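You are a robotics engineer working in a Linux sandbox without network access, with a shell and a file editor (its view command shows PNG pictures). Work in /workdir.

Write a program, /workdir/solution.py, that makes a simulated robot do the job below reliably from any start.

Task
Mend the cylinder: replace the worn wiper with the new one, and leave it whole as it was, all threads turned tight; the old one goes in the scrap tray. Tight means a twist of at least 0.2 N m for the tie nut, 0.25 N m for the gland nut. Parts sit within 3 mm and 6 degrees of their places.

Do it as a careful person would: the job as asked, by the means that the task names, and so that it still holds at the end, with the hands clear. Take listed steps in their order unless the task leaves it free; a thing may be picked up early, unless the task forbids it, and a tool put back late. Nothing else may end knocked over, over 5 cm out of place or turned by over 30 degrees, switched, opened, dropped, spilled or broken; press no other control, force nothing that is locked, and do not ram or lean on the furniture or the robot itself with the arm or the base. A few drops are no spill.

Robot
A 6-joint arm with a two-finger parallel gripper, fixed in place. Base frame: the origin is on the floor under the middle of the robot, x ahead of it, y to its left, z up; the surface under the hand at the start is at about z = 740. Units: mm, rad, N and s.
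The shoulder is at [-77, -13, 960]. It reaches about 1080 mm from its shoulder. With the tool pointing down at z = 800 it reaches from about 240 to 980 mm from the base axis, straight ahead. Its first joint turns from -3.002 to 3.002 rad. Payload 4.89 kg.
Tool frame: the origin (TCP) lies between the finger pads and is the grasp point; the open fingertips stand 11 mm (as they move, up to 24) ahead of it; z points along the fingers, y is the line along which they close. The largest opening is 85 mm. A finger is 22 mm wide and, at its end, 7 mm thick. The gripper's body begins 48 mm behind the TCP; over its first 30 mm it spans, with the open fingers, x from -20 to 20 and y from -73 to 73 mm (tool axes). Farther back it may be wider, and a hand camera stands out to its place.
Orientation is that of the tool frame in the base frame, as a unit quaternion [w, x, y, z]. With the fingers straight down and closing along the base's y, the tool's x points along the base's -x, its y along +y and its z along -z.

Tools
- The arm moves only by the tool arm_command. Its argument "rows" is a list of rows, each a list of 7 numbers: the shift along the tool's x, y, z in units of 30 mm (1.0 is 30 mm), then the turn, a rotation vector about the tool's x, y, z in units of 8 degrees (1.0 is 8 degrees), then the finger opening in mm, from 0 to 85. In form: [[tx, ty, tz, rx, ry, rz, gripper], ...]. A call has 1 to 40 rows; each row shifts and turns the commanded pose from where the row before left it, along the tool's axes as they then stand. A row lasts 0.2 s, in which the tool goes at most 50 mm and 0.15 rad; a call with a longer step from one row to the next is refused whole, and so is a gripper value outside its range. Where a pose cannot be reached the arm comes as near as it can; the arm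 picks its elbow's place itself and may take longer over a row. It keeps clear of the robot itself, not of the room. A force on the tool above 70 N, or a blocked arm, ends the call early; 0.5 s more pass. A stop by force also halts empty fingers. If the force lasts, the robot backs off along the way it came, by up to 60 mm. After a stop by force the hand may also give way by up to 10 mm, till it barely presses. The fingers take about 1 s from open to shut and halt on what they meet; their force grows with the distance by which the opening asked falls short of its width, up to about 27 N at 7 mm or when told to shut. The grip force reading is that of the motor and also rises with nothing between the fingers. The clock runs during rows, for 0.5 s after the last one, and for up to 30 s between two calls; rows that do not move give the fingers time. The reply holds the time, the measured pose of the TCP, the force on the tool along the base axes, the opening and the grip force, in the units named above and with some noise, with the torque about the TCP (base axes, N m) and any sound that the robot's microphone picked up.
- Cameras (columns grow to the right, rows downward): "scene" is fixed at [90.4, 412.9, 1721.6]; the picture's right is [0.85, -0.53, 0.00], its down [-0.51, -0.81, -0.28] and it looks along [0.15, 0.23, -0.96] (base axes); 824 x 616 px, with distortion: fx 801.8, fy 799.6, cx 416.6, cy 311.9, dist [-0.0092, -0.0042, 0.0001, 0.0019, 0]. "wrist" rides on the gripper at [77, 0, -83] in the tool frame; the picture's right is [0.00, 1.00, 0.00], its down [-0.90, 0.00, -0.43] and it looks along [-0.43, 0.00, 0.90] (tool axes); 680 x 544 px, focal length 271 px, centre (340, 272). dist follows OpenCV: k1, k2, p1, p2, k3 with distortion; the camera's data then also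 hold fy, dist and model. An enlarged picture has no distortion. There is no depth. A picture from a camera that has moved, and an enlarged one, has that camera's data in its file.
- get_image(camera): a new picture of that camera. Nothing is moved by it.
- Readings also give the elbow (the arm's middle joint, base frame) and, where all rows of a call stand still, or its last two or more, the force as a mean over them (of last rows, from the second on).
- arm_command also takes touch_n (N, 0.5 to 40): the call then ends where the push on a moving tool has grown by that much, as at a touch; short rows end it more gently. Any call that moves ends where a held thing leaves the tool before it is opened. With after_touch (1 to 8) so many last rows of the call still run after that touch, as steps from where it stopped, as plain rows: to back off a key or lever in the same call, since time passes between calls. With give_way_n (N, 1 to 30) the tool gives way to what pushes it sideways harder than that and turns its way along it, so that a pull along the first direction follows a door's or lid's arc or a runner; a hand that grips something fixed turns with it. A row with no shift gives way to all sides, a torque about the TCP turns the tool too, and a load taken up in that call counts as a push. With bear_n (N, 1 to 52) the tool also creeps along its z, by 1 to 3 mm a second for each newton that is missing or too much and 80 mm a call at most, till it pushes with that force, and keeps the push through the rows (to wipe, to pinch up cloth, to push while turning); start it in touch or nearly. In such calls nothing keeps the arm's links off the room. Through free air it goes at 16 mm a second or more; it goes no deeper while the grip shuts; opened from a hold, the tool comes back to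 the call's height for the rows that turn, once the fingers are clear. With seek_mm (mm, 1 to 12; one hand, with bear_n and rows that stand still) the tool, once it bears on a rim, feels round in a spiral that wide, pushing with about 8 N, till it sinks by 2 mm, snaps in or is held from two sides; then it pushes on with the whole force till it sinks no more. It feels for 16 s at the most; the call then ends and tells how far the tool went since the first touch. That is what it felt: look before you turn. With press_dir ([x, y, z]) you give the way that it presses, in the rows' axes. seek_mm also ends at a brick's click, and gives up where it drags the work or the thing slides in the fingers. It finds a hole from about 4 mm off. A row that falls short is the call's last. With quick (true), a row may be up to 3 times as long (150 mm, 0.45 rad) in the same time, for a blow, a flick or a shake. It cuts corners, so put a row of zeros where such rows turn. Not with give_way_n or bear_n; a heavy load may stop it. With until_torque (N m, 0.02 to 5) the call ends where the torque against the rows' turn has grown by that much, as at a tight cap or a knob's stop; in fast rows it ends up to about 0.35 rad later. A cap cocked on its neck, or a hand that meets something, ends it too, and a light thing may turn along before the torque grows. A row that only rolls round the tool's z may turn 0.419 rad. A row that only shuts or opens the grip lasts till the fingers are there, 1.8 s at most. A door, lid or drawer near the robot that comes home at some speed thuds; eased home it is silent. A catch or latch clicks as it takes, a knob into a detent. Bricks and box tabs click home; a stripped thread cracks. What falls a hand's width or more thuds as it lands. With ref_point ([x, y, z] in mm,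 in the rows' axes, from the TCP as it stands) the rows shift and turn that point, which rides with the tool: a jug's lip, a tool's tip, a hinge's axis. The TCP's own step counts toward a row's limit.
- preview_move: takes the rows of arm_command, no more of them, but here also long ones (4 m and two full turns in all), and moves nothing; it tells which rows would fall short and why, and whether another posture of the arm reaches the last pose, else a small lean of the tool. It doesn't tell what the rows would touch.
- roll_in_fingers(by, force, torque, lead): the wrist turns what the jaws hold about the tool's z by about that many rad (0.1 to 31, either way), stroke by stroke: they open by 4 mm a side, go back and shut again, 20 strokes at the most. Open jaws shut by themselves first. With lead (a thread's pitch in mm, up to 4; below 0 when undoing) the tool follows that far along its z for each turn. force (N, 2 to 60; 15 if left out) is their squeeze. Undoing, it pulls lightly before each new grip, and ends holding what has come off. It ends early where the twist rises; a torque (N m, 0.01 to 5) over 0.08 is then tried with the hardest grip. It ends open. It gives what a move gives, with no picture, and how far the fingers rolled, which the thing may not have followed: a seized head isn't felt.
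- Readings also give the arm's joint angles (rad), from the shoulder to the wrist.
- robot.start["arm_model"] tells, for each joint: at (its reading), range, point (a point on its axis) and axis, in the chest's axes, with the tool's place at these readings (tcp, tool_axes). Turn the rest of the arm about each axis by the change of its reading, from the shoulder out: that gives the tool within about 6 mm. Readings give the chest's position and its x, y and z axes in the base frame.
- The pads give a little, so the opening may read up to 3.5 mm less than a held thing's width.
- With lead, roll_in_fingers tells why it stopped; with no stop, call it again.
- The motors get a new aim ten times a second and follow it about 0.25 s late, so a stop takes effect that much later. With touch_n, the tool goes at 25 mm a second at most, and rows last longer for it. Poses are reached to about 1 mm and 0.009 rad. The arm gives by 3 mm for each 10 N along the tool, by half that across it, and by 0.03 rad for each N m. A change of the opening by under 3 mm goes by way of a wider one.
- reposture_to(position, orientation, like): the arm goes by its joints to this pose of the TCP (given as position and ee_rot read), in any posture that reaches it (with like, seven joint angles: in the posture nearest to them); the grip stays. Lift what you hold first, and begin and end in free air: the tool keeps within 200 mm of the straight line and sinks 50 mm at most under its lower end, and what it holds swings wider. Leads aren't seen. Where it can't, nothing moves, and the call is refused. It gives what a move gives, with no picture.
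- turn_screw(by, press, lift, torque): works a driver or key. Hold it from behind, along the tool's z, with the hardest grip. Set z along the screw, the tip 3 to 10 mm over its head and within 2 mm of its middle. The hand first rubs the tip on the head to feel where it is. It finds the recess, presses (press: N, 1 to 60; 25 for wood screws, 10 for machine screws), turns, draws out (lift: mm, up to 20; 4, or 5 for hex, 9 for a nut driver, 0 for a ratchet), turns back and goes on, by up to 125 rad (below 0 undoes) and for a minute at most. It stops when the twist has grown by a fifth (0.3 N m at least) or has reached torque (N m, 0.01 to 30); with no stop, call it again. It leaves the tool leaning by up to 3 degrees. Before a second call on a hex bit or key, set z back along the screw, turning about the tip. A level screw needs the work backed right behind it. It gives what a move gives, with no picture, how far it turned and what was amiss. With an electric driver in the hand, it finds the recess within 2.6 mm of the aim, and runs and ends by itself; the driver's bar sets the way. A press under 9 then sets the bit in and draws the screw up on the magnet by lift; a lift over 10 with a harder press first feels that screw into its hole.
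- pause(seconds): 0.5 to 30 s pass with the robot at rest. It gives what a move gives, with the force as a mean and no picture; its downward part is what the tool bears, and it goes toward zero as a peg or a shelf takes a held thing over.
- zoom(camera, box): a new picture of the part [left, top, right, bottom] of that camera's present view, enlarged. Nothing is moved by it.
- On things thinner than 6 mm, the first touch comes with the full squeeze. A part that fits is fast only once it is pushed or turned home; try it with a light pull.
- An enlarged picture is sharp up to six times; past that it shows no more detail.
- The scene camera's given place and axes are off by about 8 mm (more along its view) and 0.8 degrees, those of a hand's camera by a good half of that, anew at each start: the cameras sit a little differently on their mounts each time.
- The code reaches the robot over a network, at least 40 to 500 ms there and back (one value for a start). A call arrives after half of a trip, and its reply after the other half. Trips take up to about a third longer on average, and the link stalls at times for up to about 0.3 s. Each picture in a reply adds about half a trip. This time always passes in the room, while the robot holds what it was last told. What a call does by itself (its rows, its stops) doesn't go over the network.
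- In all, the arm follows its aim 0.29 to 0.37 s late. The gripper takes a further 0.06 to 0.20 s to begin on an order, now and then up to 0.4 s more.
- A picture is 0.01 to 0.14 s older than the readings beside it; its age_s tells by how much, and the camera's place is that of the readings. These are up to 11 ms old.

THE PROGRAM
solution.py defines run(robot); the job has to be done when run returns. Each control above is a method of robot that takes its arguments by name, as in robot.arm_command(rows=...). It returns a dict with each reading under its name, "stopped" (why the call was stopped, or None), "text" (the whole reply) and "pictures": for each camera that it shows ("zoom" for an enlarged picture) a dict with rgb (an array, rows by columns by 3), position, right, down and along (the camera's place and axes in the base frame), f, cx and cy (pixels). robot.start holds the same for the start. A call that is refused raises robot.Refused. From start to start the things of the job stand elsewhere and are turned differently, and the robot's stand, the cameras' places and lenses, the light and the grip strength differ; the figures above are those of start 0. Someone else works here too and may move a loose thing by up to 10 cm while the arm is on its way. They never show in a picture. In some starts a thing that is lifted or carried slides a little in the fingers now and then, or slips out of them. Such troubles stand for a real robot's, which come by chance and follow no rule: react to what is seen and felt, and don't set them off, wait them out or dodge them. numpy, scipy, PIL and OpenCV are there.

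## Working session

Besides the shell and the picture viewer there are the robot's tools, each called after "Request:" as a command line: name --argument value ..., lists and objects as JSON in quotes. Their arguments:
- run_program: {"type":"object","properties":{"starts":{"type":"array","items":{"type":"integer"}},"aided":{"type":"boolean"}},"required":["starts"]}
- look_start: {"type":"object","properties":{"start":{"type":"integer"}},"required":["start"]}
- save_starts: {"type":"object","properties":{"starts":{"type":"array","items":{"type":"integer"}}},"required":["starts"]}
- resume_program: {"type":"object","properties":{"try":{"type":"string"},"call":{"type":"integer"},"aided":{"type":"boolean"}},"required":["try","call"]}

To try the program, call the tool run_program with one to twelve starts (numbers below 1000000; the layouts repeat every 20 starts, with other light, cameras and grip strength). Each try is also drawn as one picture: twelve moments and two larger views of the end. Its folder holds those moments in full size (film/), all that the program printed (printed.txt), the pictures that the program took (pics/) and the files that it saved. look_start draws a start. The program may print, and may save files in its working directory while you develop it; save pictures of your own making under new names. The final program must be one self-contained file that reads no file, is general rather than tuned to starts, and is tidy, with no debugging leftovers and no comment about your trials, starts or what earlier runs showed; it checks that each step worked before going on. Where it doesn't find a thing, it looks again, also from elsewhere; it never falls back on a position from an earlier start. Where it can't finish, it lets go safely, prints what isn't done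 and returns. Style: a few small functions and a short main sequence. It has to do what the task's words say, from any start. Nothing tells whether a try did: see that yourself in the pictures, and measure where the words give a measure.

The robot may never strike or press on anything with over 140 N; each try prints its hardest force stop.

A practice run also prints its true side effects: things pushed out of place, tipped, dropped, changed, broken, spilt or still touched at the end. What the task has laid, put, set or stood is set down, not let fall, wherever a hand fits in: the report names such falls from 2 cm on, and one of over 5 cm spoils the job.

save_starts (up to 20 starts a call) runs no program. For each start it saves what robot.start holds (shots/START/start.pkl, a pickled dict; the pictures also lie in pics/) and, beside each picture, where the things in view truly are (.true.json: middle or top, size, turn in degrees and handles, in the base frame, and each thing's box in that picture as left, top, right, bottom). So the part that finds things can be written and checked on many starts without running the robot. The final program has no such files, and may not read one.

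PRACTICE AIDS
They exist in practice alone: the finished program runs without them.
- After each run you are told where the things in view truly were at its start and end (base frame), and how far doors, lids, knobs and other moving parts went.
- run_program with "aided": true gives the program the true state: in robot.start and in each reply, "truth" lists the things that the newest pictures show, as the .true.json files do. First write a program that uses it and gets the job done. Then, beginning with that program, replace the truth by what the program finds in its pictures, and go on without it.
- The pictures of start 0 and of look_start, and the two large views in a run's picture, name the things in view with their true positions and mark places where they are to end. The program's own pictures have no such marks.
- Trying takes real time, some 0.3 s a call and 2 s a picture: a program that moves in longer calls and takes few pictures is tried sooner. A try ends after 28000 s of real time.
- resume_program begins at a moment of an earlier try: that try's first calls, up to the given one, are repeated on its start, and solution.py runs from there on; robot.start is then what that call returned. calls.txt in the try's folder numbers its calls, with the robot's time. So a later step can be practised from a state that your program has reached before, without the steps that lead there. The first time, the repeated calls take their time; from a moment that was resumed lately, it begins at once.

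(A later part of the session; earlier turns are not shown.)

Request:
run_program --starts '[4,18]' --aided true

```text
start 4: the program ran to its end; ended at 255 s after 221 calls; force stops 0; side effects: none; picture: runs/012_start4/film.png
truly, at the start (base frame, mm): cylinder barrel middle [707.0, 382.0, 793.0], turned -45.0 degrees; cylinder head middle [719.0, 370.0, 834.0], turned -45.0 degrees; wiper middle [774.0, 495.0, 745.0], turned 159.0 degrees; tie nut middle [652.0, 382.0, 844.0], turned -45.0 degrees; tie nut middle [707.0, 437.0, 844.0], turned -45.0 degrees; tie nut middle [707.0, 327.0, 844.0], turned -45.0 degrees; tie nut middle [762.0, 382.0, 844.0], turned -45.0 degrees; port cap middle [653.0, 436.0, 776.0], turned -45.0 degrees; port cap middle [761.0, 328.0, 847.0], turned -45.0 degrees; gland nut middle [707.0, 382.0, 859.0], turned -45.0 degrees; clamp pad middle [707.0, 382.0, 896.0], turned -45.0 degrees; scrap top [587.0, 308.0, 744.0], turned -56.0 degrees
truly, at the end (base frame, mm): piston rod middle [707.0, 382.0, 835.0], turned -41.0 degrees; cylinder head middle [719.0, 370.0, 834.0], turned -45.0 degrees; wiper middle [774.0, 495.0, 745.0], turned 159.0 degrees; tie nut middle [652.0, 382.0, 844.0], turned -66.0 degrees; tie nut middle [707.0, 437.0, 844.0], turned -69.0 degrees; tie nut middle [707.0, 327.0, 844.0], turned -45.0 degrees; tie nut middle [762.0, 382.0, 844.0], turned -74.0 degrees; port cap middle [653.0, 436.0, 776.0], turned -45.0 degrees; port cap middle [761.0, 328.0, 847.0], turned -45.0 degrees; gland nut middle [707.0, 382.0, 859.0], turned -45.0 degrees; clamp pad middle [744.0, 353.0, 845.0], turned -9.0 degrees; worn wiper middle [707.0, 382.0, 864.0], turned -45.0 degrees;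 scrap top [587.0, 308.0, 744.0], turned -56.0 degrees; scrap tray middle [587.0, 308.0, 754.0], turned -56.0 degrees; leaflet middle [875.0, 588.0, 873.0], turned -45.0 degrees
0 0 [0.17, 0.13, 0.14] -7.0 [-0.3, 0.6, 0.6] 
0 1 [0.21, 0.22, 0.2] -14.0 [-0.6, -0.3, 0.1] 
0 2 [0.24, 0.3, 0.28] -19.0 [0.4, 0.1, 0.1] 
0 3 [0.35, 0.32, 0.3] -23.0 [0.7, -0.3, 0.0] 
0 4 [0.42, 0.48, 0.41] -28.0 [-0.7, -1.0, -0.9] 
0 5 [0.09, 0.33, 0.41] -28.0 [0.4, 0.2, 0.1] 
0 6 [-0.08, 0.27, 0.39] -29.0 [1.2, -3.5, 1.8] 
0 7 [-0.01, 0.3, 0.52] -29.0 [-0.4, -0.6, -0.1] 
end -29.0
1 0 [0.14, 0.07, 0.05] -8.0 [-3.7, 2.9, -0.2] 
1 1 [0.2, 0.09, 0.06] -13.0 [0.0, -0.6, 0.5] 
1 2 [0.08, 0.08, 0.11] -13.0 [3.9, 0.7, 1.0] 
1 3 [0.07, 0.05, -0.01] -13.0 [1.0, -0.4, 0.2] 
1 4 [-0.06, -0.07, -0.04] -13.0 [0.8, -0.3, -0.7] 
1 5 [0.27, 0.09, 0.04] -15.0 [-0.9, 1.0, 1.3] 
1 6 [0.31, 0.18, 0.04] -19.0 [1.0, 0.0, -0.3] 
1 7 [0.41, 0.24, 0.16] -24.0 [-1.3, 0.2, 0.1] 
end -24.0
2 0 [0.15, 0.01, 0.0, -0.05] 0.0 [2.5, 3.3, 2.7] 
2 1 [0.28, 0.36, 0.37, 0.46] -16.0 [-0.6, 0.0, 1.2] 
2 2 [0.41, 0.31, 0.3, 0.25] -19.0 [0.1, 0.4, 0.9] 
2 3 [0.73, 1.23, 1.6, 1.52] -19.0 [-4.1, 24.9, 0.0] heard: pop
2 4 [1.15, 0.63, 0.69, 0.03] -20.0 [5.2, 13.8, 6.0] 
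2 5 [0.06, 0.08, 0.04, 0.02] -20.0 [1.3, 1.7, 6.8] 
2 6 [-0.06, 0.25, 0.42, 0.32] -21.0 [2.0, 0.2, 3.3] 
2 7 [0.3, 0.17, 0.11, 0.1] -21.0 [-1.7, 7.6, 4.2] 
end -21.0
3 0 [0.04] 0.0 [-5.0, 10.2, 2.4] 
3 1 [0.1] 0.0 [-2.0, 7.8, 0.3] 
3 2 [0.14] 0.0 [-0.9, 7.9, -0.1] 
3 3 [0.1] 0.0 [-2.4, 7.4, 1.5] 
3 4 [0.14] 0.0 [-1.4, 8.0, 0.2] 
3 5 [0.17] 0.0 [-3.6, 7.6, 1.6] 
3 6 [0.03] 0.0 [-1.6, 8.2, -1.3] 
3 7 [0.17] 0.0 [-2.7, 7.3, 2.7] 
end 0.0

start 18: the program ran to its end; ended at 307 s after 221 calls; force stops 0; side effects: none; picture: runs/012_start18/film.png
truly, at the start (base frame, mm): cylinder barrel middle [707.0, 311.0, 793.0], turned -45.0 degrees; cylinder head middle [719.0, 299.0, 834.0], turned -45.0 degrees; wiper middle [880.0, 250.0, 745.0], turned 55.0 degrees; tie nut middle [652.0, 311.0, 844.0], turned -45.0 degrees; tie nut middle [707.0, 366.0, 844.0], turned -45.0 degrees; tie nut middle [707.0, 256.0, 844.0], turned -45.0 degrees; tie nut middle [762.0, 311.0, 844.0], turned -45.0 degrees; port cap middle [653.0, 365.0, 776.0], turned -45.0 degrees; port cap middle [761.0, 257.0, 847.0], turned -45.0 degrees; gland nut middle [707.0, 311.0, 859.0], turned -45.0 degrees; clamp pad middle [707.0, 311.0, 896.0], turned -45.0 degrees; scrap top [677.0, 105.0, 744.0], turned 115.0 degrees
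truly, at the end (base frame, mm): piston rod middle [707.0, 311.0, 835.0], turned -42.0 degrees; cylinder head middle [719.0, 299.0, 834.0], turned -45.0 degrees; wiper middle [880.0, 250.0, 745.0], turned 55.0 degrees; tie nut middle [652.0, 311.0, 844.0], turned -75.0 degrees; tie nut middle [707.0, 366.0, 844.0], turned -69.0 degrees; tie nut middle [707.0, 256.0, 844.0], turned -45.0 degrees; tie nut middle [762.0, 311.0, 844.0], turned -76.0 degrees; port cap middle [653.0, 365.0, 776.0], turned -45.0 degrees; port cap middle [761.0, 257.0, 847.0], turned -45.0 degrees; gland nut middle [707.0, 311.0, 859.0], turned -45.0 degrees; clamp pad middle [790.0, 263.0, 758.0], turned 94.0 degrees; worn wiper middle [707.0, 311.0, 864.0], turned -45.0 degrees; scrap top [677.0, 105.0, 744.0], turned 115.0 degrees; scrap tray middle [677.0, 105.0, 754.0], turned 115.0 degrees; leaflet middle [926.0, 453.0, 873.0], turned -47.0 degrees
0 0 [0.14, 0.18, 0.19] -10.0 [-0.3, 2.8, 0.2] 
0 1 [0.28, 0.19, 0.36] -20.0 [-1.3, -1.1, 0.4] 
0 2 [0.42, 0.41, 0.51] -29.0 [-3.8, -3.0, 1.7] 
0 3 [0.02, 0.27, 0.59] -30.0 [0.4, 0.8, -0.3] 
0 4 [-0.13, 0.17, 0.5] -30.0 [0.2, -1.2, 0.3] 
0 5 [-0.06, 0.06, 0.44] -31.0 [0.1, 2.0, 2.7] 
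0 6 [-0.09, 0.08, 0.42] -31.0 [-0.8, 0.1, 0.2] 
0 7 [-0.08, 0.08, 0.39] -31.0 [-0.1, 4.1, 1.0] 
end -31.0
1 0 [0.18, 0.04, 0.06] -8.0 [5.6, 1.7, 0.3] 
1 1 [0.26, 0.08, 0.09] -16.0 [-1.8, 2.8, 2.1] 
1 2 [0.27, 0.17, 0.01] -20.0 [4.5, -1.5, -0.2] 
1 3 [0.22, 0.15, 0.01] -21.0 [3.7, 0.3, -0.4] 
1 4 [0.1, 0.03, -0.09] -21.0 [1.6, 0.1, 0.4] 
1 5 [0.0, -0.15, -0.09] -20.0 [0.5, 0.9, 2.5] 
1 6 [0.22, 0.1, 0.07] -20.0 [0.0, 0.6, 0.1] 
1 7 [0.42, 0.13, 0.15] -24.0 [-0.6, -1.3, 0.0] 
end -24.0
2 0 [0.2, 0.14, 0.03, -0.1] -2.0 [0.5, -3.4, 1.5] 
2 1 [0.26, 0.32, 0.37, 0.49] -16.0 [-2.8, -1.4, 0.2] 
2 2 [0.55, 0.54, 0.49, 0.45] -25.0 [0.6, 0.0, 0.7] 
2 3 [0.99, 1.58, 1.85, 1.83] -25.0 [-5.1, 21.9, 1.0] heard: pop
2 4 [1.03, 0.14, 0.67, 0.59] -28.0 [0.4, 18.6, 8.1] 
2 5 [0.72, 0.14, 0.07, 0.01] -29.0 [6.3, 11.9, 5.7] 
2 6 [-0.02, -0.07, -0.14, 0.42] -29.0 [-0.2, 2.7, 7.1] 
2 7 [0.51, 0.42, 0.43, 0.3] -30.0 [-3.9, 5.7, 5.6] 
end -30.0
3 0 [-0.03] 0.0 [-4.1, 6.4, 6.8] 
3 1 [0.26] 0.0 [-0.6, 7.1, 0.2] 
3 2 [0.08] 0.0 [-2.2, 7.3, -0.6] 
3 3 [0.19] 0.0 [-2.6, 8.4, 0.1] 
3 4 [-0.03] 0.0 [-1.7, 8.1, -1.2] 
3 5 [0.11] 0.0 [-2.0, 8.8, 0.1] 
3 6 [-0.06] 0.0 [-0.8, 7.8, -0.5] 
3 7 [0.22] 0.0 [-1.5, 8.2, 0.9] 
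end 0.0
```

```bash
cd /workdir; cat > dev/load.py <<'E'
import pickle,cv2,numpy as np,glob
def load(d):
    L=pickle.load(open(d+'/log.pkl','rb'))
    for e in L: e['pic']['rgb']=cv2.imdecode(e['pic'].pop('png'),1)
    return L
def tile(ims,cols,path,w=None):
    if w: ims=[cv2.resize(i,(w,int(i.shape[0]*w/i.shape[1])),interpolation=cv2.INTER_AREA) for i in ims]
    h=max(i.shape[0] for i in ims); w=max(i.shape[1] for i in ims)
    W=np.zeros((h*((len(ims)+cols-1)//cols),w*cols,3),np.uint8)
    for k,i in enumerate(ims):
        if i.ndim==2: i=np.dstack([i]*3)
        W[(k//cols)*h:(k//cols)*h+i.shape[0],(k%cols)*w:(k%cols)*w+i.shape[1]]=i
    cv2.imwrite(path,W[:,:,::-1])
E
python3 -c "
import sys; sys.path.insert(0,'dev')
from load import *
ims=[]
for s in (1,4,9,13,16,18):
    L=load(f'runs/009_start{s}')
    ims+=[L[i]['pic']['rgb'] for i in (0,2,5)]
    e=L[1]; p=e['pic']; R=e['R']
    print({k:v for k,v in p.items() if k!='rgb'},p['rgb'].shape) if s==1 else 0
    print(R.T@(p['position']-e['p']),R.T@p['along'])
tile(ims,6,'v/a.png',330)
tile([ims[i] for i in (2,5,8,11,14,17)],3,'v/b.png')
"
```

```text
{'position': array([ 616.7,  361.3, 1141.4]), 'right': array([-0.7084,  0.7058,  0.0024]), 'down': array([0.6378, 0.6388, 0.4302]), 'along': array([ 0.3021,  0.3063, -0.9027]), 'f': 921.5, 'cx': 343.4, 'cy': 431.8, 'age_s': 0.07} (544, 680, 3)
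[ 7.66059782e+01  5.34009016e-02 -8.27763931e+01] [-0.43049028 -0.00126776  0.9025674 ]
[ 77.92068728  -0.34615791 -82.83656601] [-4.30991181e-01  8.78331584e-04  9.02350381e-01]
[ 77.1986456   -0.75439865 -83.2       ] [-0.43129874  0.0010626   0.9022    ]
[ 77.54668331   0.83103864 -82.78841273] [-0.43153991 -0.0009554   0.9021029 ]
[ 77.46584647   0.53415353 -82.84646831] [-4.32304339e-01 -1.95660609e-04  9.01739391e-01]
[ 75.81113541  -0.30884888 -80.55877581] [-0.43057324 -0.00237422  0.90252708]
```

View /workdir/v/a.png

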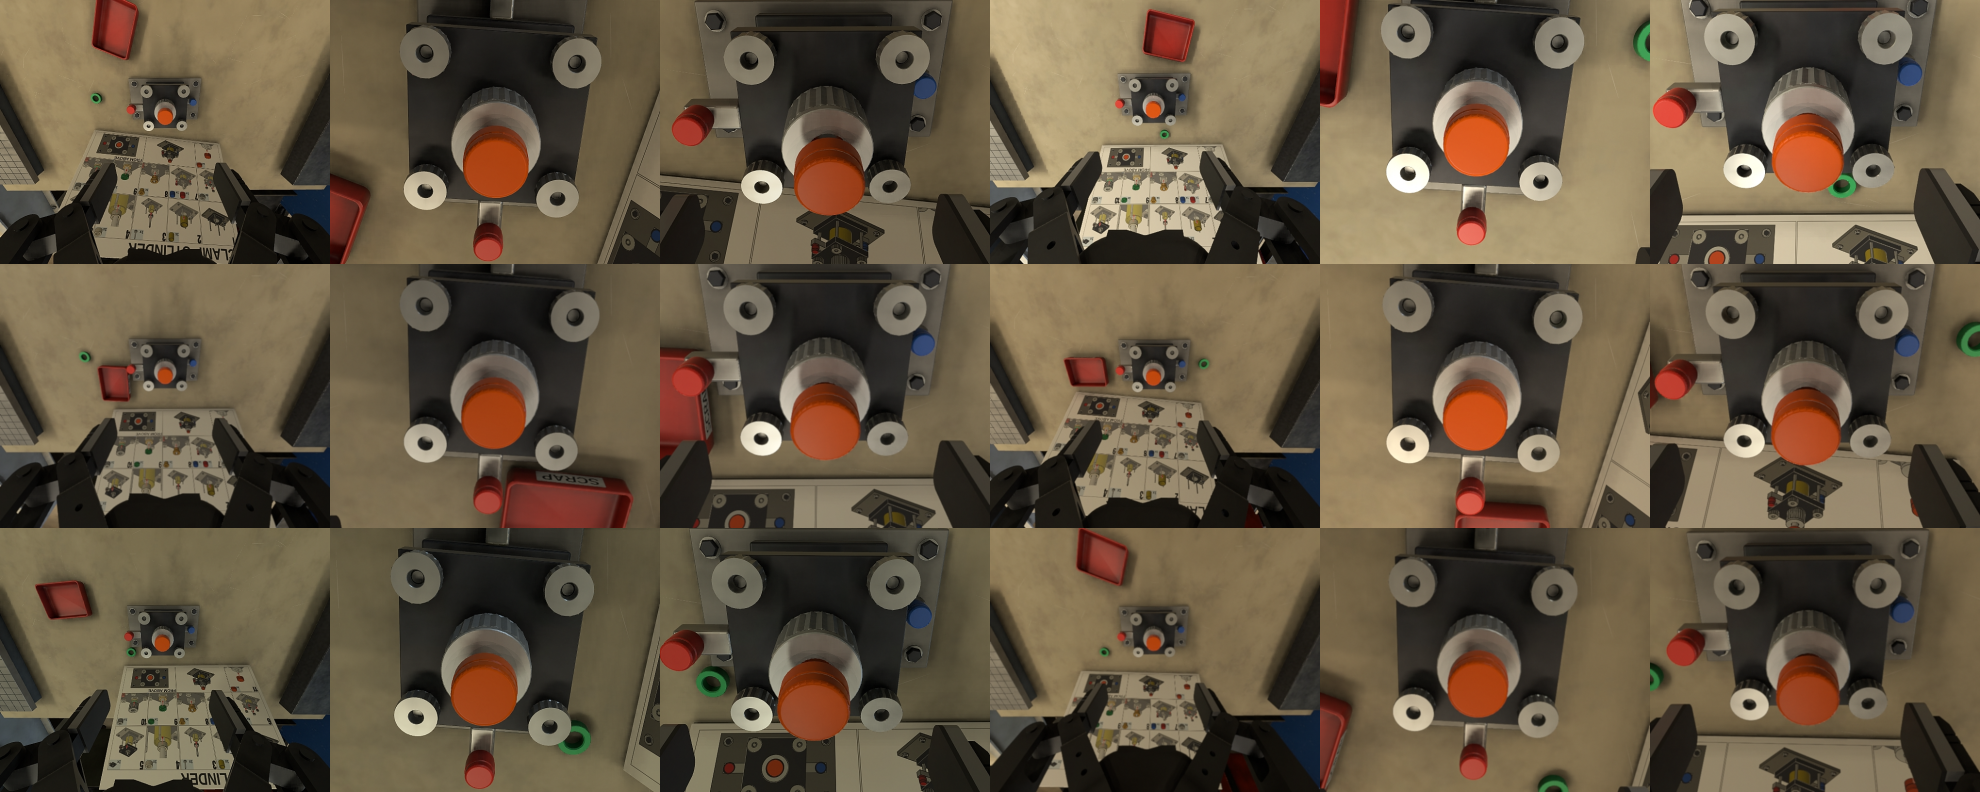

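View /workdir/v/b.png

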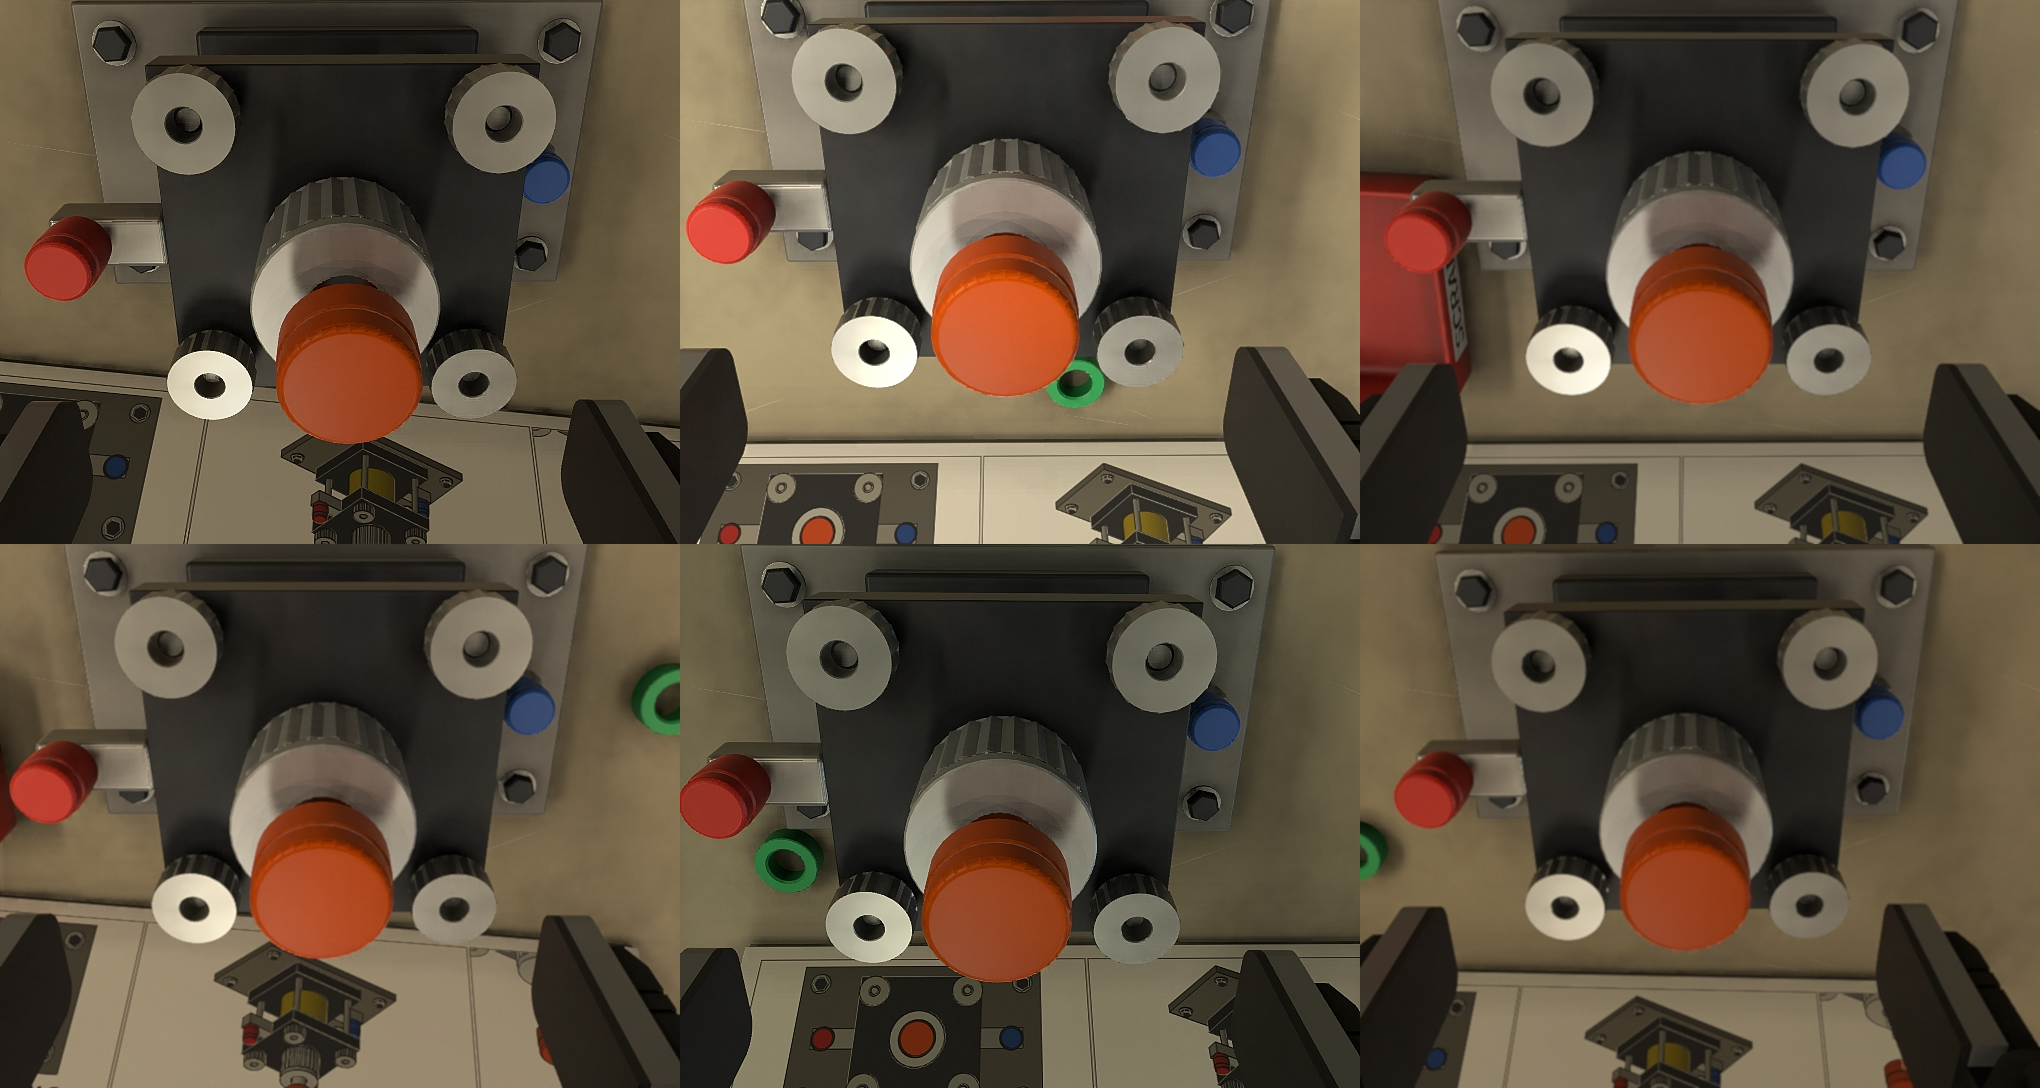

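```bash
cd /workdir; cat > dev/see.py <<'E'
from collections import namedtuple

import cv2
import numpy as np
from scipy.optimize import least_squares
from scipy.spatial.transform import Rotation

TABLE = 740.0
X, Y, UP = np.eye(3)

# Sizes in mm. "seat" is the height of a part's top face over the table once it is fitted.
Part = namedtuple("Part", "name shade radius height hole seat")
PAD = Part("clamp pad", "orange", 15.0, 16.5, 0.0, 164.5)
GLAND = Part("gland nut", "steel", 23.0, 32.0, 10.0, 135.0)
NEW = Part("new wiper", "green", 14.5, 11.0, 8.5, 130.0)
WORN = Part("worn wiper", "brown", 14.5, 11.0, 8.5, 130.0)
TIE = Part("tie nut", "steel", 13.0, 15.0, 4.5, 112.0)
CAP = Part("port cap", "red", 9.5, 14.5, 0.0, 114.5)
TIE_SPOTS = np.array([[39.0, -39, 0], [39, 39, 0], [-39, 39, 0], [-39, -39, 0]])
CAP_SPOT = np.array([76.0, 0, 0])

# How much a pixel looks like each material; a step of 1 is a clear edge.
SHADES = {
    "steel": lambda r, g, b: 4 * np.log(b),
    "green": lambda r, g, b: np.clip(8 * (g - r) / (g + r), 0, 2),
    "orange": lambda r, g, b: np.clip(np.minimum(8 * (r - g) / (r + g) - 1, 16 * (g - b) / r), 0, 2),
    "red": lambda r, g, b: np.clip(np.minimum(8 * (r - g) / (r + g) - 1, 3 - 16 * (g - b) / r), 0, 2),
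    "brown": lambda r, g, b: np.clip(np.minimum(16 * (r - g) / (r + g) - 1, 16 * (g - b) / r), 0, 2),
}


def spin(angle):
    return Rotation.from_rotvec(angle * UP).as_matrix()


def grid(middle, span, step, u=X, v=Y):
    ticks = np.arange(-span, span + step / 2, step)
    return middle + ticks[None, :, None] * u + ticks[:, None, None] * v


class View:
    """A picture with its camera; "fix" is the turn and shift of the camera on its mount."""

    def __init__(self, picture, fix=np.zeros(6)):
        self.picture = picture
        self.shades = {}
        self.mount(fix)

    def mount(self, fix):
        axes = np.column_stack([self.picture[k] for k in ("right", "down", "along")])
        self.eye = self.picture["position"] + axes @ fix[3:]
        self.axes = axes @ Rotation.from_rotvec(fix[:3]).as_matrix()

    def project(self, points):
        p = self.picture
        local = (points - self.eye) @ self.axes
        depth = np.maximum(local[..., 2], 1)
        x, y = local[..., 0] / depth, local[..., 1] / depth
        if "dist" in p:
            k1, k2, p1, p2, k3 = p["dist"]
            rr = np.minimum(x * x + y * y, 1)
            gain = 1 + rr * (k1 + rr * (k2 + rr * k3))
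            x, y = (x * gain + 2 * p1 * x * y + p2 * (rr + 2 * x * x),
                    y * gain + 2 * p2 * x * y + p1 * (rr + 2 * y * y))
        return np.stack([p["f"] * x + p["cx"], p.get("fy", p["f"]) * y + p["cy"]], -1)

    def sample(self, shade, points):
        """The shade at a rows x columns x 3 array of places; NaN outside the picture."""
        if shade not in self.shades:
            rgb = cv2.GaussianBlur(self.picture["rgb"].astype(np.float32), (0, 0), 0.8) + 6
            self.shades[shade] = SHADES[shade](*cv2.split(rgb)).astype(np.float32)
        pixels = (self.project(points) - 0.5).astype(np.float32)
        return cv2.remap(self.shades[shade], pixels, None, cv2.INTER_LINEAR, borderValue=np.nan)


def match(view, part, tops, gap, axis=UP):
    """How well (up to 1) the part's edges show if its top face's middle is at each of "tops"."""
    u = np.cross(axis, view.axes[:, 0])
    u /= np.linalg.norm(u)
    angles = np.linspace(0, 2 * np.pi, 48, endpoint=False)[:, None]
    out = np.cos(angles) * u + np.sin(angles) * np.cross(axis, u)
    tops = tops.reshape(-1, 1, 3)
    rim = tops + part.radius * out
    if part.shade != "steel":
        facing = ((view.eye - rim) * out).sum(-1, keepdims=True) > 0
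        rim = rim - facing * part.height * axis
    steps = view.sample(part.shade, rim - gap * out) - view.sample(part.shade, rim + gap * out)
    if part.shade == "steel":
        rim = tops + part.hole * out[::2]
        inner = view.sample(part.shade, rim + gap * out[::2]) - view.sample(part.shade, rim - gap * out[::2])
        steps = np.hstack([steps, inner])
    return np.nan_to_num(np.tanh(steps)).mean(1)


def locate(view, part, guess, span, axis=UP, u=X, v=Y):
    """Searches the plane through "guess" along u and v; gives the top's middle and its match."""
    score = 0
    for step in (1.5, 0.5, 0.15):
        tops = grid(guess, span, step, u, v).reshape(-1, 3)
        scores = match(view, part, tops, max(step, 0.4), axis)
        guess, score, span = tops[scores.argmax()], max(score, scores.max()), 2 * step
    return guess, score


def blobs(view, shade, middle, span, least):
    """Patches of a shade on the level plane through "middle": (place, sides, angle), largest first."""
    places = grid(middle, span, 2.0)
    mask = (view.sample(shade, places) > 1).astype(np.uint8)
    mask = cv2.morphologyEx(mask, cv2.MORPH_CLOSE, np.ones((3, 3)))
    contours = cv2.findContours(mask, cv2.RETR_EXTERNAL, cv2.CHAIN_APPROX_SIMPLE)[0]
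    solid = cv2.drawContours(mask, contours, -1, 1, cv2.FILLED)
    disc = cv2.getStructuringElement(cv2.MORPH_ELLIPSE, (int(least / 4) * 2 + 1,) * 2)
    contours = cv2.findContours(cv2.morphologyEx(solid, cv2.MORPH_OPEN, disc),
                                cv2.RETR_EXTERNAL, cv2.CHAIN_APPROX_SIMPLE)[0]
    boxes = [cv2.minAreaRect(c) for c in sorted(contours, key=cv2.contourArea, reverse=True)]
    return [(places[0, 0] + 2 * np.array([*at, 0]), 2 * np.array(sides) + 2, np.radians(angle))
            for at, sides, angle in boxes]


def spot_cylinder(view, middle, span):
    """The cylinder's foot and turn: an orange pad amid four nuts, the red cap along its x."""
    best, found = 0.4, None
    for top, sides, _ in blobs(view, "orange", middle * [1, 1, 0] + (TABLE + PAD.seat) * UP, span, 14)[:12]:
        top, score = locate(view, PAD, top, 15)
        feet = grid(top - PAD.seat * UP, 6, 1.5).reshape(-1, 3)
        for yaw in np.arange(0, np.pi / 2, 0.04) if score > 0.4 else ():
            scores = np.mean([match(view, TIE, feet + spin(yaw) @ spot + TIE.seat * UP, 2.0)
                              for spot in TIE_SPOTS], 0)
            if scores.max() > best:
                best, found = scores.max(), (feet[scores.argmax()], yaw)
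    if found is None:
        return None
    foot, yaw = found
    yaws = yaw + np.arange(4) * np.pi / 2
    caps = [locate(view, CAP, foot + spin(a) @ CAP_SPOT + CAP.seat * UP, 4.5)[1] for a in yaws]
    return foot, yaws[np.argmax(caps)], best, caps
E
cat > dev/t1.py <<'E'
import sys,time,json; sys.path.insert(0,'dev')
from see import *; from load import *
np.set_printoptions(precision=2,suppress=True)
for s in range(20):
    d=pickle.load(open(f'shots/{s}/start.pkl','rb'))
    t=json.load(open(f'shots/{s}/pics/000_scene.true.json'))['things']; g=[x for x in t if x['name']=='gland nut'][0]
    t0=time.time(); r=spot_cylinder(View(d['pictures']['scene']),np.array([400.,0,0]),900)
    print(s,None if r is None else (r[0][:2]-g['centre'][:2],round((np.degrees(r[1])-g['yaw']+180)%360-180,1),round(r[2],2),np.array(r[3])),round(time.time()-t0,1))
for s in (1,4,9,13,16,18):
    L=load(f'runs/009_start{s}')
    g=[x for x in L[0]['truth'] if x['name']=='gland nut'][0]
    for e in L[:2]:
        r=spot_cylinder(View(e['pic']),np.array(g['centre']),200)
        print(s,None if r is None else (r[0][:2]-g['centre'][:2],round((np.degrees(r[1])-g['yaw']+180)%360-180,1),round(r[2],2),np.array(r[3])))
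E
python3 dev/t1.py
```

```text
0 (array([ -6.6 , -16.75]), np.float64(0.0), np.float32(0.96), array([0.84, 0.  , 0.  , 0.  ])) 0.8
1 (array([-1.45,  0.9 ]), np.float64(0.8), np.float32(0.97), array([0.  , 0.  , 0.  , 0.84])) 0.7
2 (array([ -3.95, -14.45]), np.float64(-1.5), np.float32(0.98), array([0.  , 0.  , 0.  , 0.83])) 0.7
3 (array([ 4.9 , -3.75]), np.float64(0.8), np.float32(0.97), array([0.  , 0.  , 0.  , 0.85])) 0.8
4 (array([-17.45, -13.25]), np.float64(0.8), np.float32(0.94), array([0.  , 0.  , 0.  , 0.73])) 0.7
5 (array([-2.95,  1.25]), np.float64(-1.5), np.float32(0.98), array([0.  , 0.  , 0.  , 0.85])) 0.7
6 (array([-1.6 , -9.45]), np.float64(0.0), np.float32(0.96), array([0.  , 0.  , 0.  , 0.91])) 0.7
7 (array([ -5.75, -11.6 ]), np.float64(0.8), np.float32(0.99), array([0.  , 0.  , 0.  , 0.78])) 0.8
8 (array([12.9,  0.7]), np.float64(0.8), np.float32(0.98), array([0.  , 0.  , 0.  , 0.81])) 0.8
9 (array([-1.95, -7.65]), np.float64(-0.6), np.float32(0.79), array([0.  , 0.  , 0.65, 0.  ])) 1.2
10 (array([-9.95, -7.3 ]), np.float64(0.8), np.float32(0.98), array([0.  , 0.  , 0.04, 0.78])) 1.3
11 (array([-12.65,  10.15]), np.float64(0.8), np.float32(0.99), array([0.  , 0.  , 0.  , 0.68])) 0.9
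12 (array([ 8.05, 10.4 ]), np.float64(0.0), np.float32(0.98), array([0.88, 0.  , 0.  , 0.  ])) 0.7
13 (array([35.75, -8.25]), np.float64(0.8), np.float32(0.58), array([0.  , 0.  , 0.  , 0.56])) 0.7
14 (array([10.35,  3.9 ]), np.float64(0.8), np.float32(0.98), array([0.  , 0.  , 0.  , 0.87])) 0.7
15 None 0.2
16 (array([-20.9,   3.1]), np.float64(0.0), np.float32(0.9), array([0. , 0. , 0. , 0.7])) 0.8
17 (array([-5.75,  0.05]), np.float64(0.0), np.float32(0.94), array([0.93, 0.  , 0.  , 0.  ])) 0.8
18 (array([10.7, -0.1]), np.float64(-1.5), np.float32(0.99), array([0.  , 0.  , 0.  , 0.83])) 0.9
19 (array([-28.8,  -5.4]), np.float64(0.8), np.float32(0.98), array([0.  , 0.  , 0.  , 0.83])) 0.7
1 (array([2.9, 4.2]), np.float64(0.8), np.float32(0.98), array([0. , 0. , 0. , 0.8]))
1 (array([2.4 , 3.75]), np.float64(0.8), np.float32(0.98), array([0. , 0. , 0. , 0.9]))
4 (array([-2.1 , -7.95]), np.float64(0.8), np.float32(0.96), array([0.  , 0.  , 0.  , 0.85]))
4 (array([-2.6 , -8.45]), np.float64(0.8), np.float32(0.97), array([0.  , 0.  , 0.  , 0.91]))
9 (array([-1.75, -1.25]), np.float64(0.0), np.float32(0.97), array([0.  , 0.  , 0.  , 0.65]))
9 (array([-1.4, -0.5]), np.float64(0.0), np.float32(0.98), array([0.  , 0.  , 0.  , 0.72]))
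13 (array([ 1.05, -2.8 ]), np.float64(0.8), np.float32(0.96), array([0.  , 0.  , 0.  , 0.81]))
13 (array([ 1.9 , -3.75]), np.float64(0.8), np.float32(0.98), array([0.  , 0.  , 0.  , 0.89]))
16 (array([ 3.7, -4.6]), np.float64(0.0), np.float32(0.97), array([0.  , 0.  , 0.  , 0.83]))
16 (array([ 3.05, -4.75]), np.float64(-0.6), np.float32(0.97), array([0.  , 0.  , 0.88, 0.  ]))
18 (array([ 6.9 , -0.95]), np.float64(0.8), np.float32(0.78), array([0.  , 0.  , 0.  , 0.68]))
18 (array([7.05, 0.05]), np.float64(0.8), np.float32(0.69), array([0.  , 0.  , 0.  , 0.76]))
```

```bash
cd /workdir; ls; ls dev runs; cat dev/see.py; cat dev/base.py
```

```text
all.txt
dev
pics
runs
shots
solution.py
start0
v
dev:
base.py
e1.py
e10.py
e2.py
e3.py
e4.py
e5.py
e6.py
e7.py
e8.py
e9.py
load.py
see.py
sheet.py
t1.py

runs:
002_start0
003_start0
004_start0
005_start0
006_start0
007_start0
008_start0
009_start1
009_start13
009_start16
009_start18
009_start4
009_start9
010_start16
011_start13
012_start18
012_start4
from collections import namedtuple

import cv2
import numpy as np
from scipy.optimize import least_squares
from scipy.spatial.transform import Rotation

TABLE = 740.0
X, Y, UP = np.eye(3)

# Sizes in mm. "seat" is the height of a part's top face over the table once it is fitted.
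Part = namedtuple("Part", "name shade radius height hole seat")
PAD = Part("clamp pad", "orange", 15.0, 16.5, 0.0, 164.5)
GLAND = Part("gland nut", "steel", 23.0, 32.0, 10.0, 135.0)
NEW = Part("new wiper", "green", 14.5, 11.0, 8.5, 130.0)
WORN = Part("worn wiper", "brown", 14.5, 11.0, 8.5, 130.0)
TIE = Part("tie nut", "steel", 13.0, 15.0, 4.5, 112.0)
CAP = Part("port cap", "red", 9.5, 14.5, 0.0, 114.5)
TIE_SPOTS = np.array([[39.0, -39, 0], [39, 39, 0], [-39, 39, 0], [-39, -39, 0]])
CAP_SPOT = np.array([76.0, 0, 0])

# How much a pixel looks like each material; a step of 1 is a clear edge.
SHADES = {
    "steel": lambda r, g, b: 4 * np.log(b),
    "green": lambda r, g, b: np.clip(8 * (g - r) / (g + r), 0, 2),
    "orange": lambda r, g, b: np.clip(np.minimum(8 * (r - g) / (r + g) - 1, 16 * (g - b) / r), 0, 2),
    "red": lambda r, g, b: np.clip(np.minimum(8 * (r - g) / (r + g) - 1, 3 - 16 * (g - b) / r), 0, 2),
    "brown": lambda r, g, b: np.clip(np.minimum(16 * (r - g) / (r + g) - 1, 16 * (g - b) / r), 0, 2),
}


def spin(angle):
    return Rotation.from_rotvec(angle * UP).as_matrix()


def grid(middle, span, step, u=X, v=Y):
    ticks = np.arange(-span, span + step / 2, step)
    return middle + ticks[None, :, None] * u + ticks[:, None, None] * v


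class View:
    """A picture with its camera; "fix" is the turn and shift of the camera on its mount."""

    def __init__(self, picture, fix=np.zeros(6)):
        self.picture = picture
        self.shades = {}
        self.mount(fix)

    def mount(self, fix):
        axes = np.column_stack([self.picture[k] for k in ("right", "down", "along")])
        self.eye = self.picture["position"] + axes @ fix[3:]
        self.axes = axes @ Rotation.from_rotvec(fix[:3]).as_matrix()

    def project(self, points):
        p = self.picture
        local = (points - self.eye) @ self.axes
        depth = np.maximum(local[..., 2], 1)
        x, y = local[..., 0] / depth, local[..., 1] / depth
        if "dist" in p:
            k1, k2, p1, p2, k3 = p["dist"]
            rr = np.minimum(x * x + y * y, 1)
            gain = 1 + rr * (k1 + rr * (k2 + rr * k3))
            x, y = (x * gain + 2 * p1 * x * y + p2 * (rr + 2 * x * x),
                    y * gain + 2 * p2 * x * y + p1 * (rr + 2 * y * y))
        return np.stack([p["f"] * x + p["cx"], p.get("fy", p["f"]) * y + p["cy"]], -1)

    def sample(self, shade, points):
        """The shade at a rows x columns x 3 array of places; NaN outside the picture."""
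        if shade not in self.shades:
            rgb = cv2.GaussianBlur(self.picture["rgb"].astype(np.float32), (0, 0), 0.8) + 6
            self.shades[shade] = SHADES[shade](*cv2.split(rgb)).astype(np.float32)
        pixels = (self.project(points) - 0.5).astype(np.float32)
        return cv2.remap(self.shades[shade], pixels, None, cv2.INTER_LINEAR, borderValue=np.nan)


def match(view, part, tops, gap, axis=UP):
    """How well (up to 1) the part's edges show if its top face's middle is at each of "tops"."""
    u = np.cross(axis, view.axes[:, 0])
    u /= np.linalg.norm(u)
    angles = np.linspace(0, 2 * np.pi, 48, endpoint=False)[:, None]
    out = np.cos(angles) * u + np.sin(angles) * np.cross(axis, u)
    tops = tops.reshape(-1, 1, 3)
    rim = tops + part.radius * out
    if part.shade != "steel":
        facing = ((view.eye - rim) * out).sum(-1, keepdims=True) > 0
        rim = rim - facing * part.height * axis
    steps = view.sample(part.shade, rim - gap * out) - view.sample(part.shade, rim + gap * out)
    if part.shade == "steel":
        rim = tops + part.hole * out[::2]
        inner = view.sample(part.shade, rim + gap * out[::2]) - view.sample(part.shade, rim - gap * out[::2])
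        steps = np.hstack([steps, inner])
    return np.nan_to_num(np.tanh(steps)).mean(1)


def locate(view, part, guess, span, axis=UP, u=X, v=Y):
    """Searches the plane through "guess" along u and v; gives the top's middle and its match."""
    score = 0
    for step in (1.5, 0.5, 0.15):
        tops = grid(guess, span, step, u, v).reshape(-1, 3)
        scores = match(view, part, tops, max(step, 0.4), axis)
        guess, score, span = tops[scores.argmax()], max(score, scores.max()), 2 * step
    return guess, score


def blobs(view, shade, middle, span, least):
    """Patches of a shade on the level plane through "middle": (place, sides, angle), largest first."""
    places = grid(middle, span, 2.0)
    mask = (view.sample(shade, places) > 1).astype(np.uint8)
    mask = cv2.morphologyEx(mask, cv2.MORPH_CLOSE, np.ones((3, 3)))
    contours = cv2.findContours(mask, cv2.RETR_EXTERNAL, cv2.CHAIN_APPROX_SIMPLE)[0]
    solid = cv2.drawContours(mask, contours, -1, 1, cv2.FILLED)
    disc = cv2.getStructuringElement(cv2.MORPH_ELLIPSE, (int(least / 4) * 2 + 1,) * 2)
    contours = cv2.findContours(cv2.morphologyEx(solid, cv2.MORPH_OPEN, disc),
                                cv2.RETR_EXTERNAL, cv2.CHAIN_APPROX_SIMPLE)[0]
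    boxes = [cv2.minAreaRect(c) for c in sorted(contours, key=cv2.contourArea, reverse=True)]
    return [(places[0, 0] + 2 * np.array([*at, 0]), 2 * np.array(sides) + 2, np.radians(angle))
            for at, sides, angle in boxes]


def spot_cylinder(view, middle, span):
    """The cylinder's foot and turn: an orange pad amid four nuts, the red cap along its x."""
    best, found = 0.4, None
    for top, sides, _ in blobs(view, "orange", middle * [1, 1, 0] + (TABLE + PAD.seat) * UP, span, 14)[:12]:
        top, score = locate(view, PAD, top, 15)
        feet = grid(top - PAD.seat * UP, 6, 1.5).reshape(-1, 3)
        for yaw in np.arange(0, np.pi / 2, 0.04) if score > 0.4 else ():
            scores = np.mean([match(view, TIE, feet + spin(yaw) @ spot + TIE.seat * UP, 2.0)
                              for spot in TIE_SPOTS], 0)
            if scores.max() > best:
                best, found = scores.max(), (feet[scores.argmax()], yaw)
    if found is None:
        return None
    foot, yaw = found
    yaws = yaw + np.arange(4) * np.pi / 2
    caps = [locate(view, CAP, foot + spin(a) @ CAP_SPOT + CAP.seat * UP, 4.5)[1] for a in yaws]
    return foot, yaws[np.argmax(caps)], best, caps
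import numpy as np, cv2, pickle
from scipy.spatial.transform import Rotation as Rot
np.set_printoptions(precision=2,suppress=True)
def down(yaw):
    return Rot.from_euler('z',yaw).as_matrix()@np.diag([-1.,1,-1])
class Arm:
    def __init__(s,robot,grip=None):
        s.r=robot; s.take(robot.start); s.grip=grip if grip is not None else 85 if s.last['grip_width']>80 else 0
        s.sync()
    def sync(s): s.cp=s.p.copy(); s.cR=s.R.copy()
    def take(s,r):
        s.last=r
        if 'position' in r:
            s.p=np.array(r['position'],float); q=r['ee_rot']; s.R=Rot.from_quat([q[1],q[2],q[3],q[0]]).as_matrix()
        return r
    def show(s,tag):
        r=s.last
        print(tag,'t',r['clock'],'p',s.p,'e',s.p-s.cp,'yaw %.1f'%np.degrees(np.arctan2(-s.R[1,0],-s.R[0,0])),'z',(s.R[:2,2]*1000).round(0),'F',r['force'],'M',r['moment'],'w',r['grip_width'],r['grip_force'],r['stopped'] or '', '|', extra(r))
    def go(s,p,R=None,grip=None,step=40,turn=.14,hold=0,**kw):
        if grip is not None: s.grip=grip
        R=s.cR if R is None else R
        d=np.array(p,float)-s.cp; w=Rot.from_matrix(s.cR.T@R).as_rotvec()
        n=max(1,int(np.ceil(max(np.linalg.norm(d)/step,np.linalg.norm(w)/turn))))
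        rows=[];Rk=s.cR
        for k in range(n):
            rows.append([*(Rk.T@d/n/30),*(w/n/np.radians(8)),s.grip]); Rk=Rk@Rot.from_rotvec(w/n).as_matrix()
        rows+=[[0]*6+[s.grip]]*hold
        rows=[[float(x) for x in r] for r in rows]
        s.cp=np.array(p,float); s.cR=R
        for i in range(0,len(rows),40):
            r=s.take(s.r.arm_command(rows=rows[i:i+40],**kw))
            if r['stopped']: s.sync(); break
        return r
    def set(s,g,n=1,**kw):
        s.grip=g
        return s.take(s.r.arm_command(rows=[[0]*6+[g]]*n,**kw))
def extra(r):
    known=('clock','position','ee_rot','force:','moment','grip_','joint','elbow','chest')
    return ' / '.join(l for l in r['text'].split('\n') if not l.startswith(known))
def truth(r,name):
    return [t for t in r['truth'] if t['name']==name]
def tell(r,*names):
    for t in r['truth']:
        if t['name'] in names: print('   T',t['name'],t['centre'],'yaw',t['yaw'],'tilt',t['tilt'],t['size'],t['foot_top_z'])
def fine(a,p,tol=.45,n=6):
    p=np.array(p,float)
    a.go(p,hold=2)
    for i in range(n):
        e=(p-a.p)*[1,1,0]
        if np.linalg.norm(e)<tol: break
        a.go(a.cp+e*.7)
def roll(a,ang,step=.4,lead=0,hold=0,**kw):
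    n=int(np.ceil(abs(ang)/step))
    dz=lead*ang/2/np.pi
    rows=[[0,0,dz/n/30,0,0,ang/n/np.radians(8),a.grip]]*n+[[0]*6+[a.grip]]*hold
    r=a.take(a.r.arm_command(rows=[[float(x) for x in q] for q in rows],**kw))
    a.cp=a.cp+a.cR[:,2]*dz; a.cR=a.cR@Rot.from_rotvec([0,0,ang]).as_matrix()
    if r['stopped']: a.sync()
    return r
```

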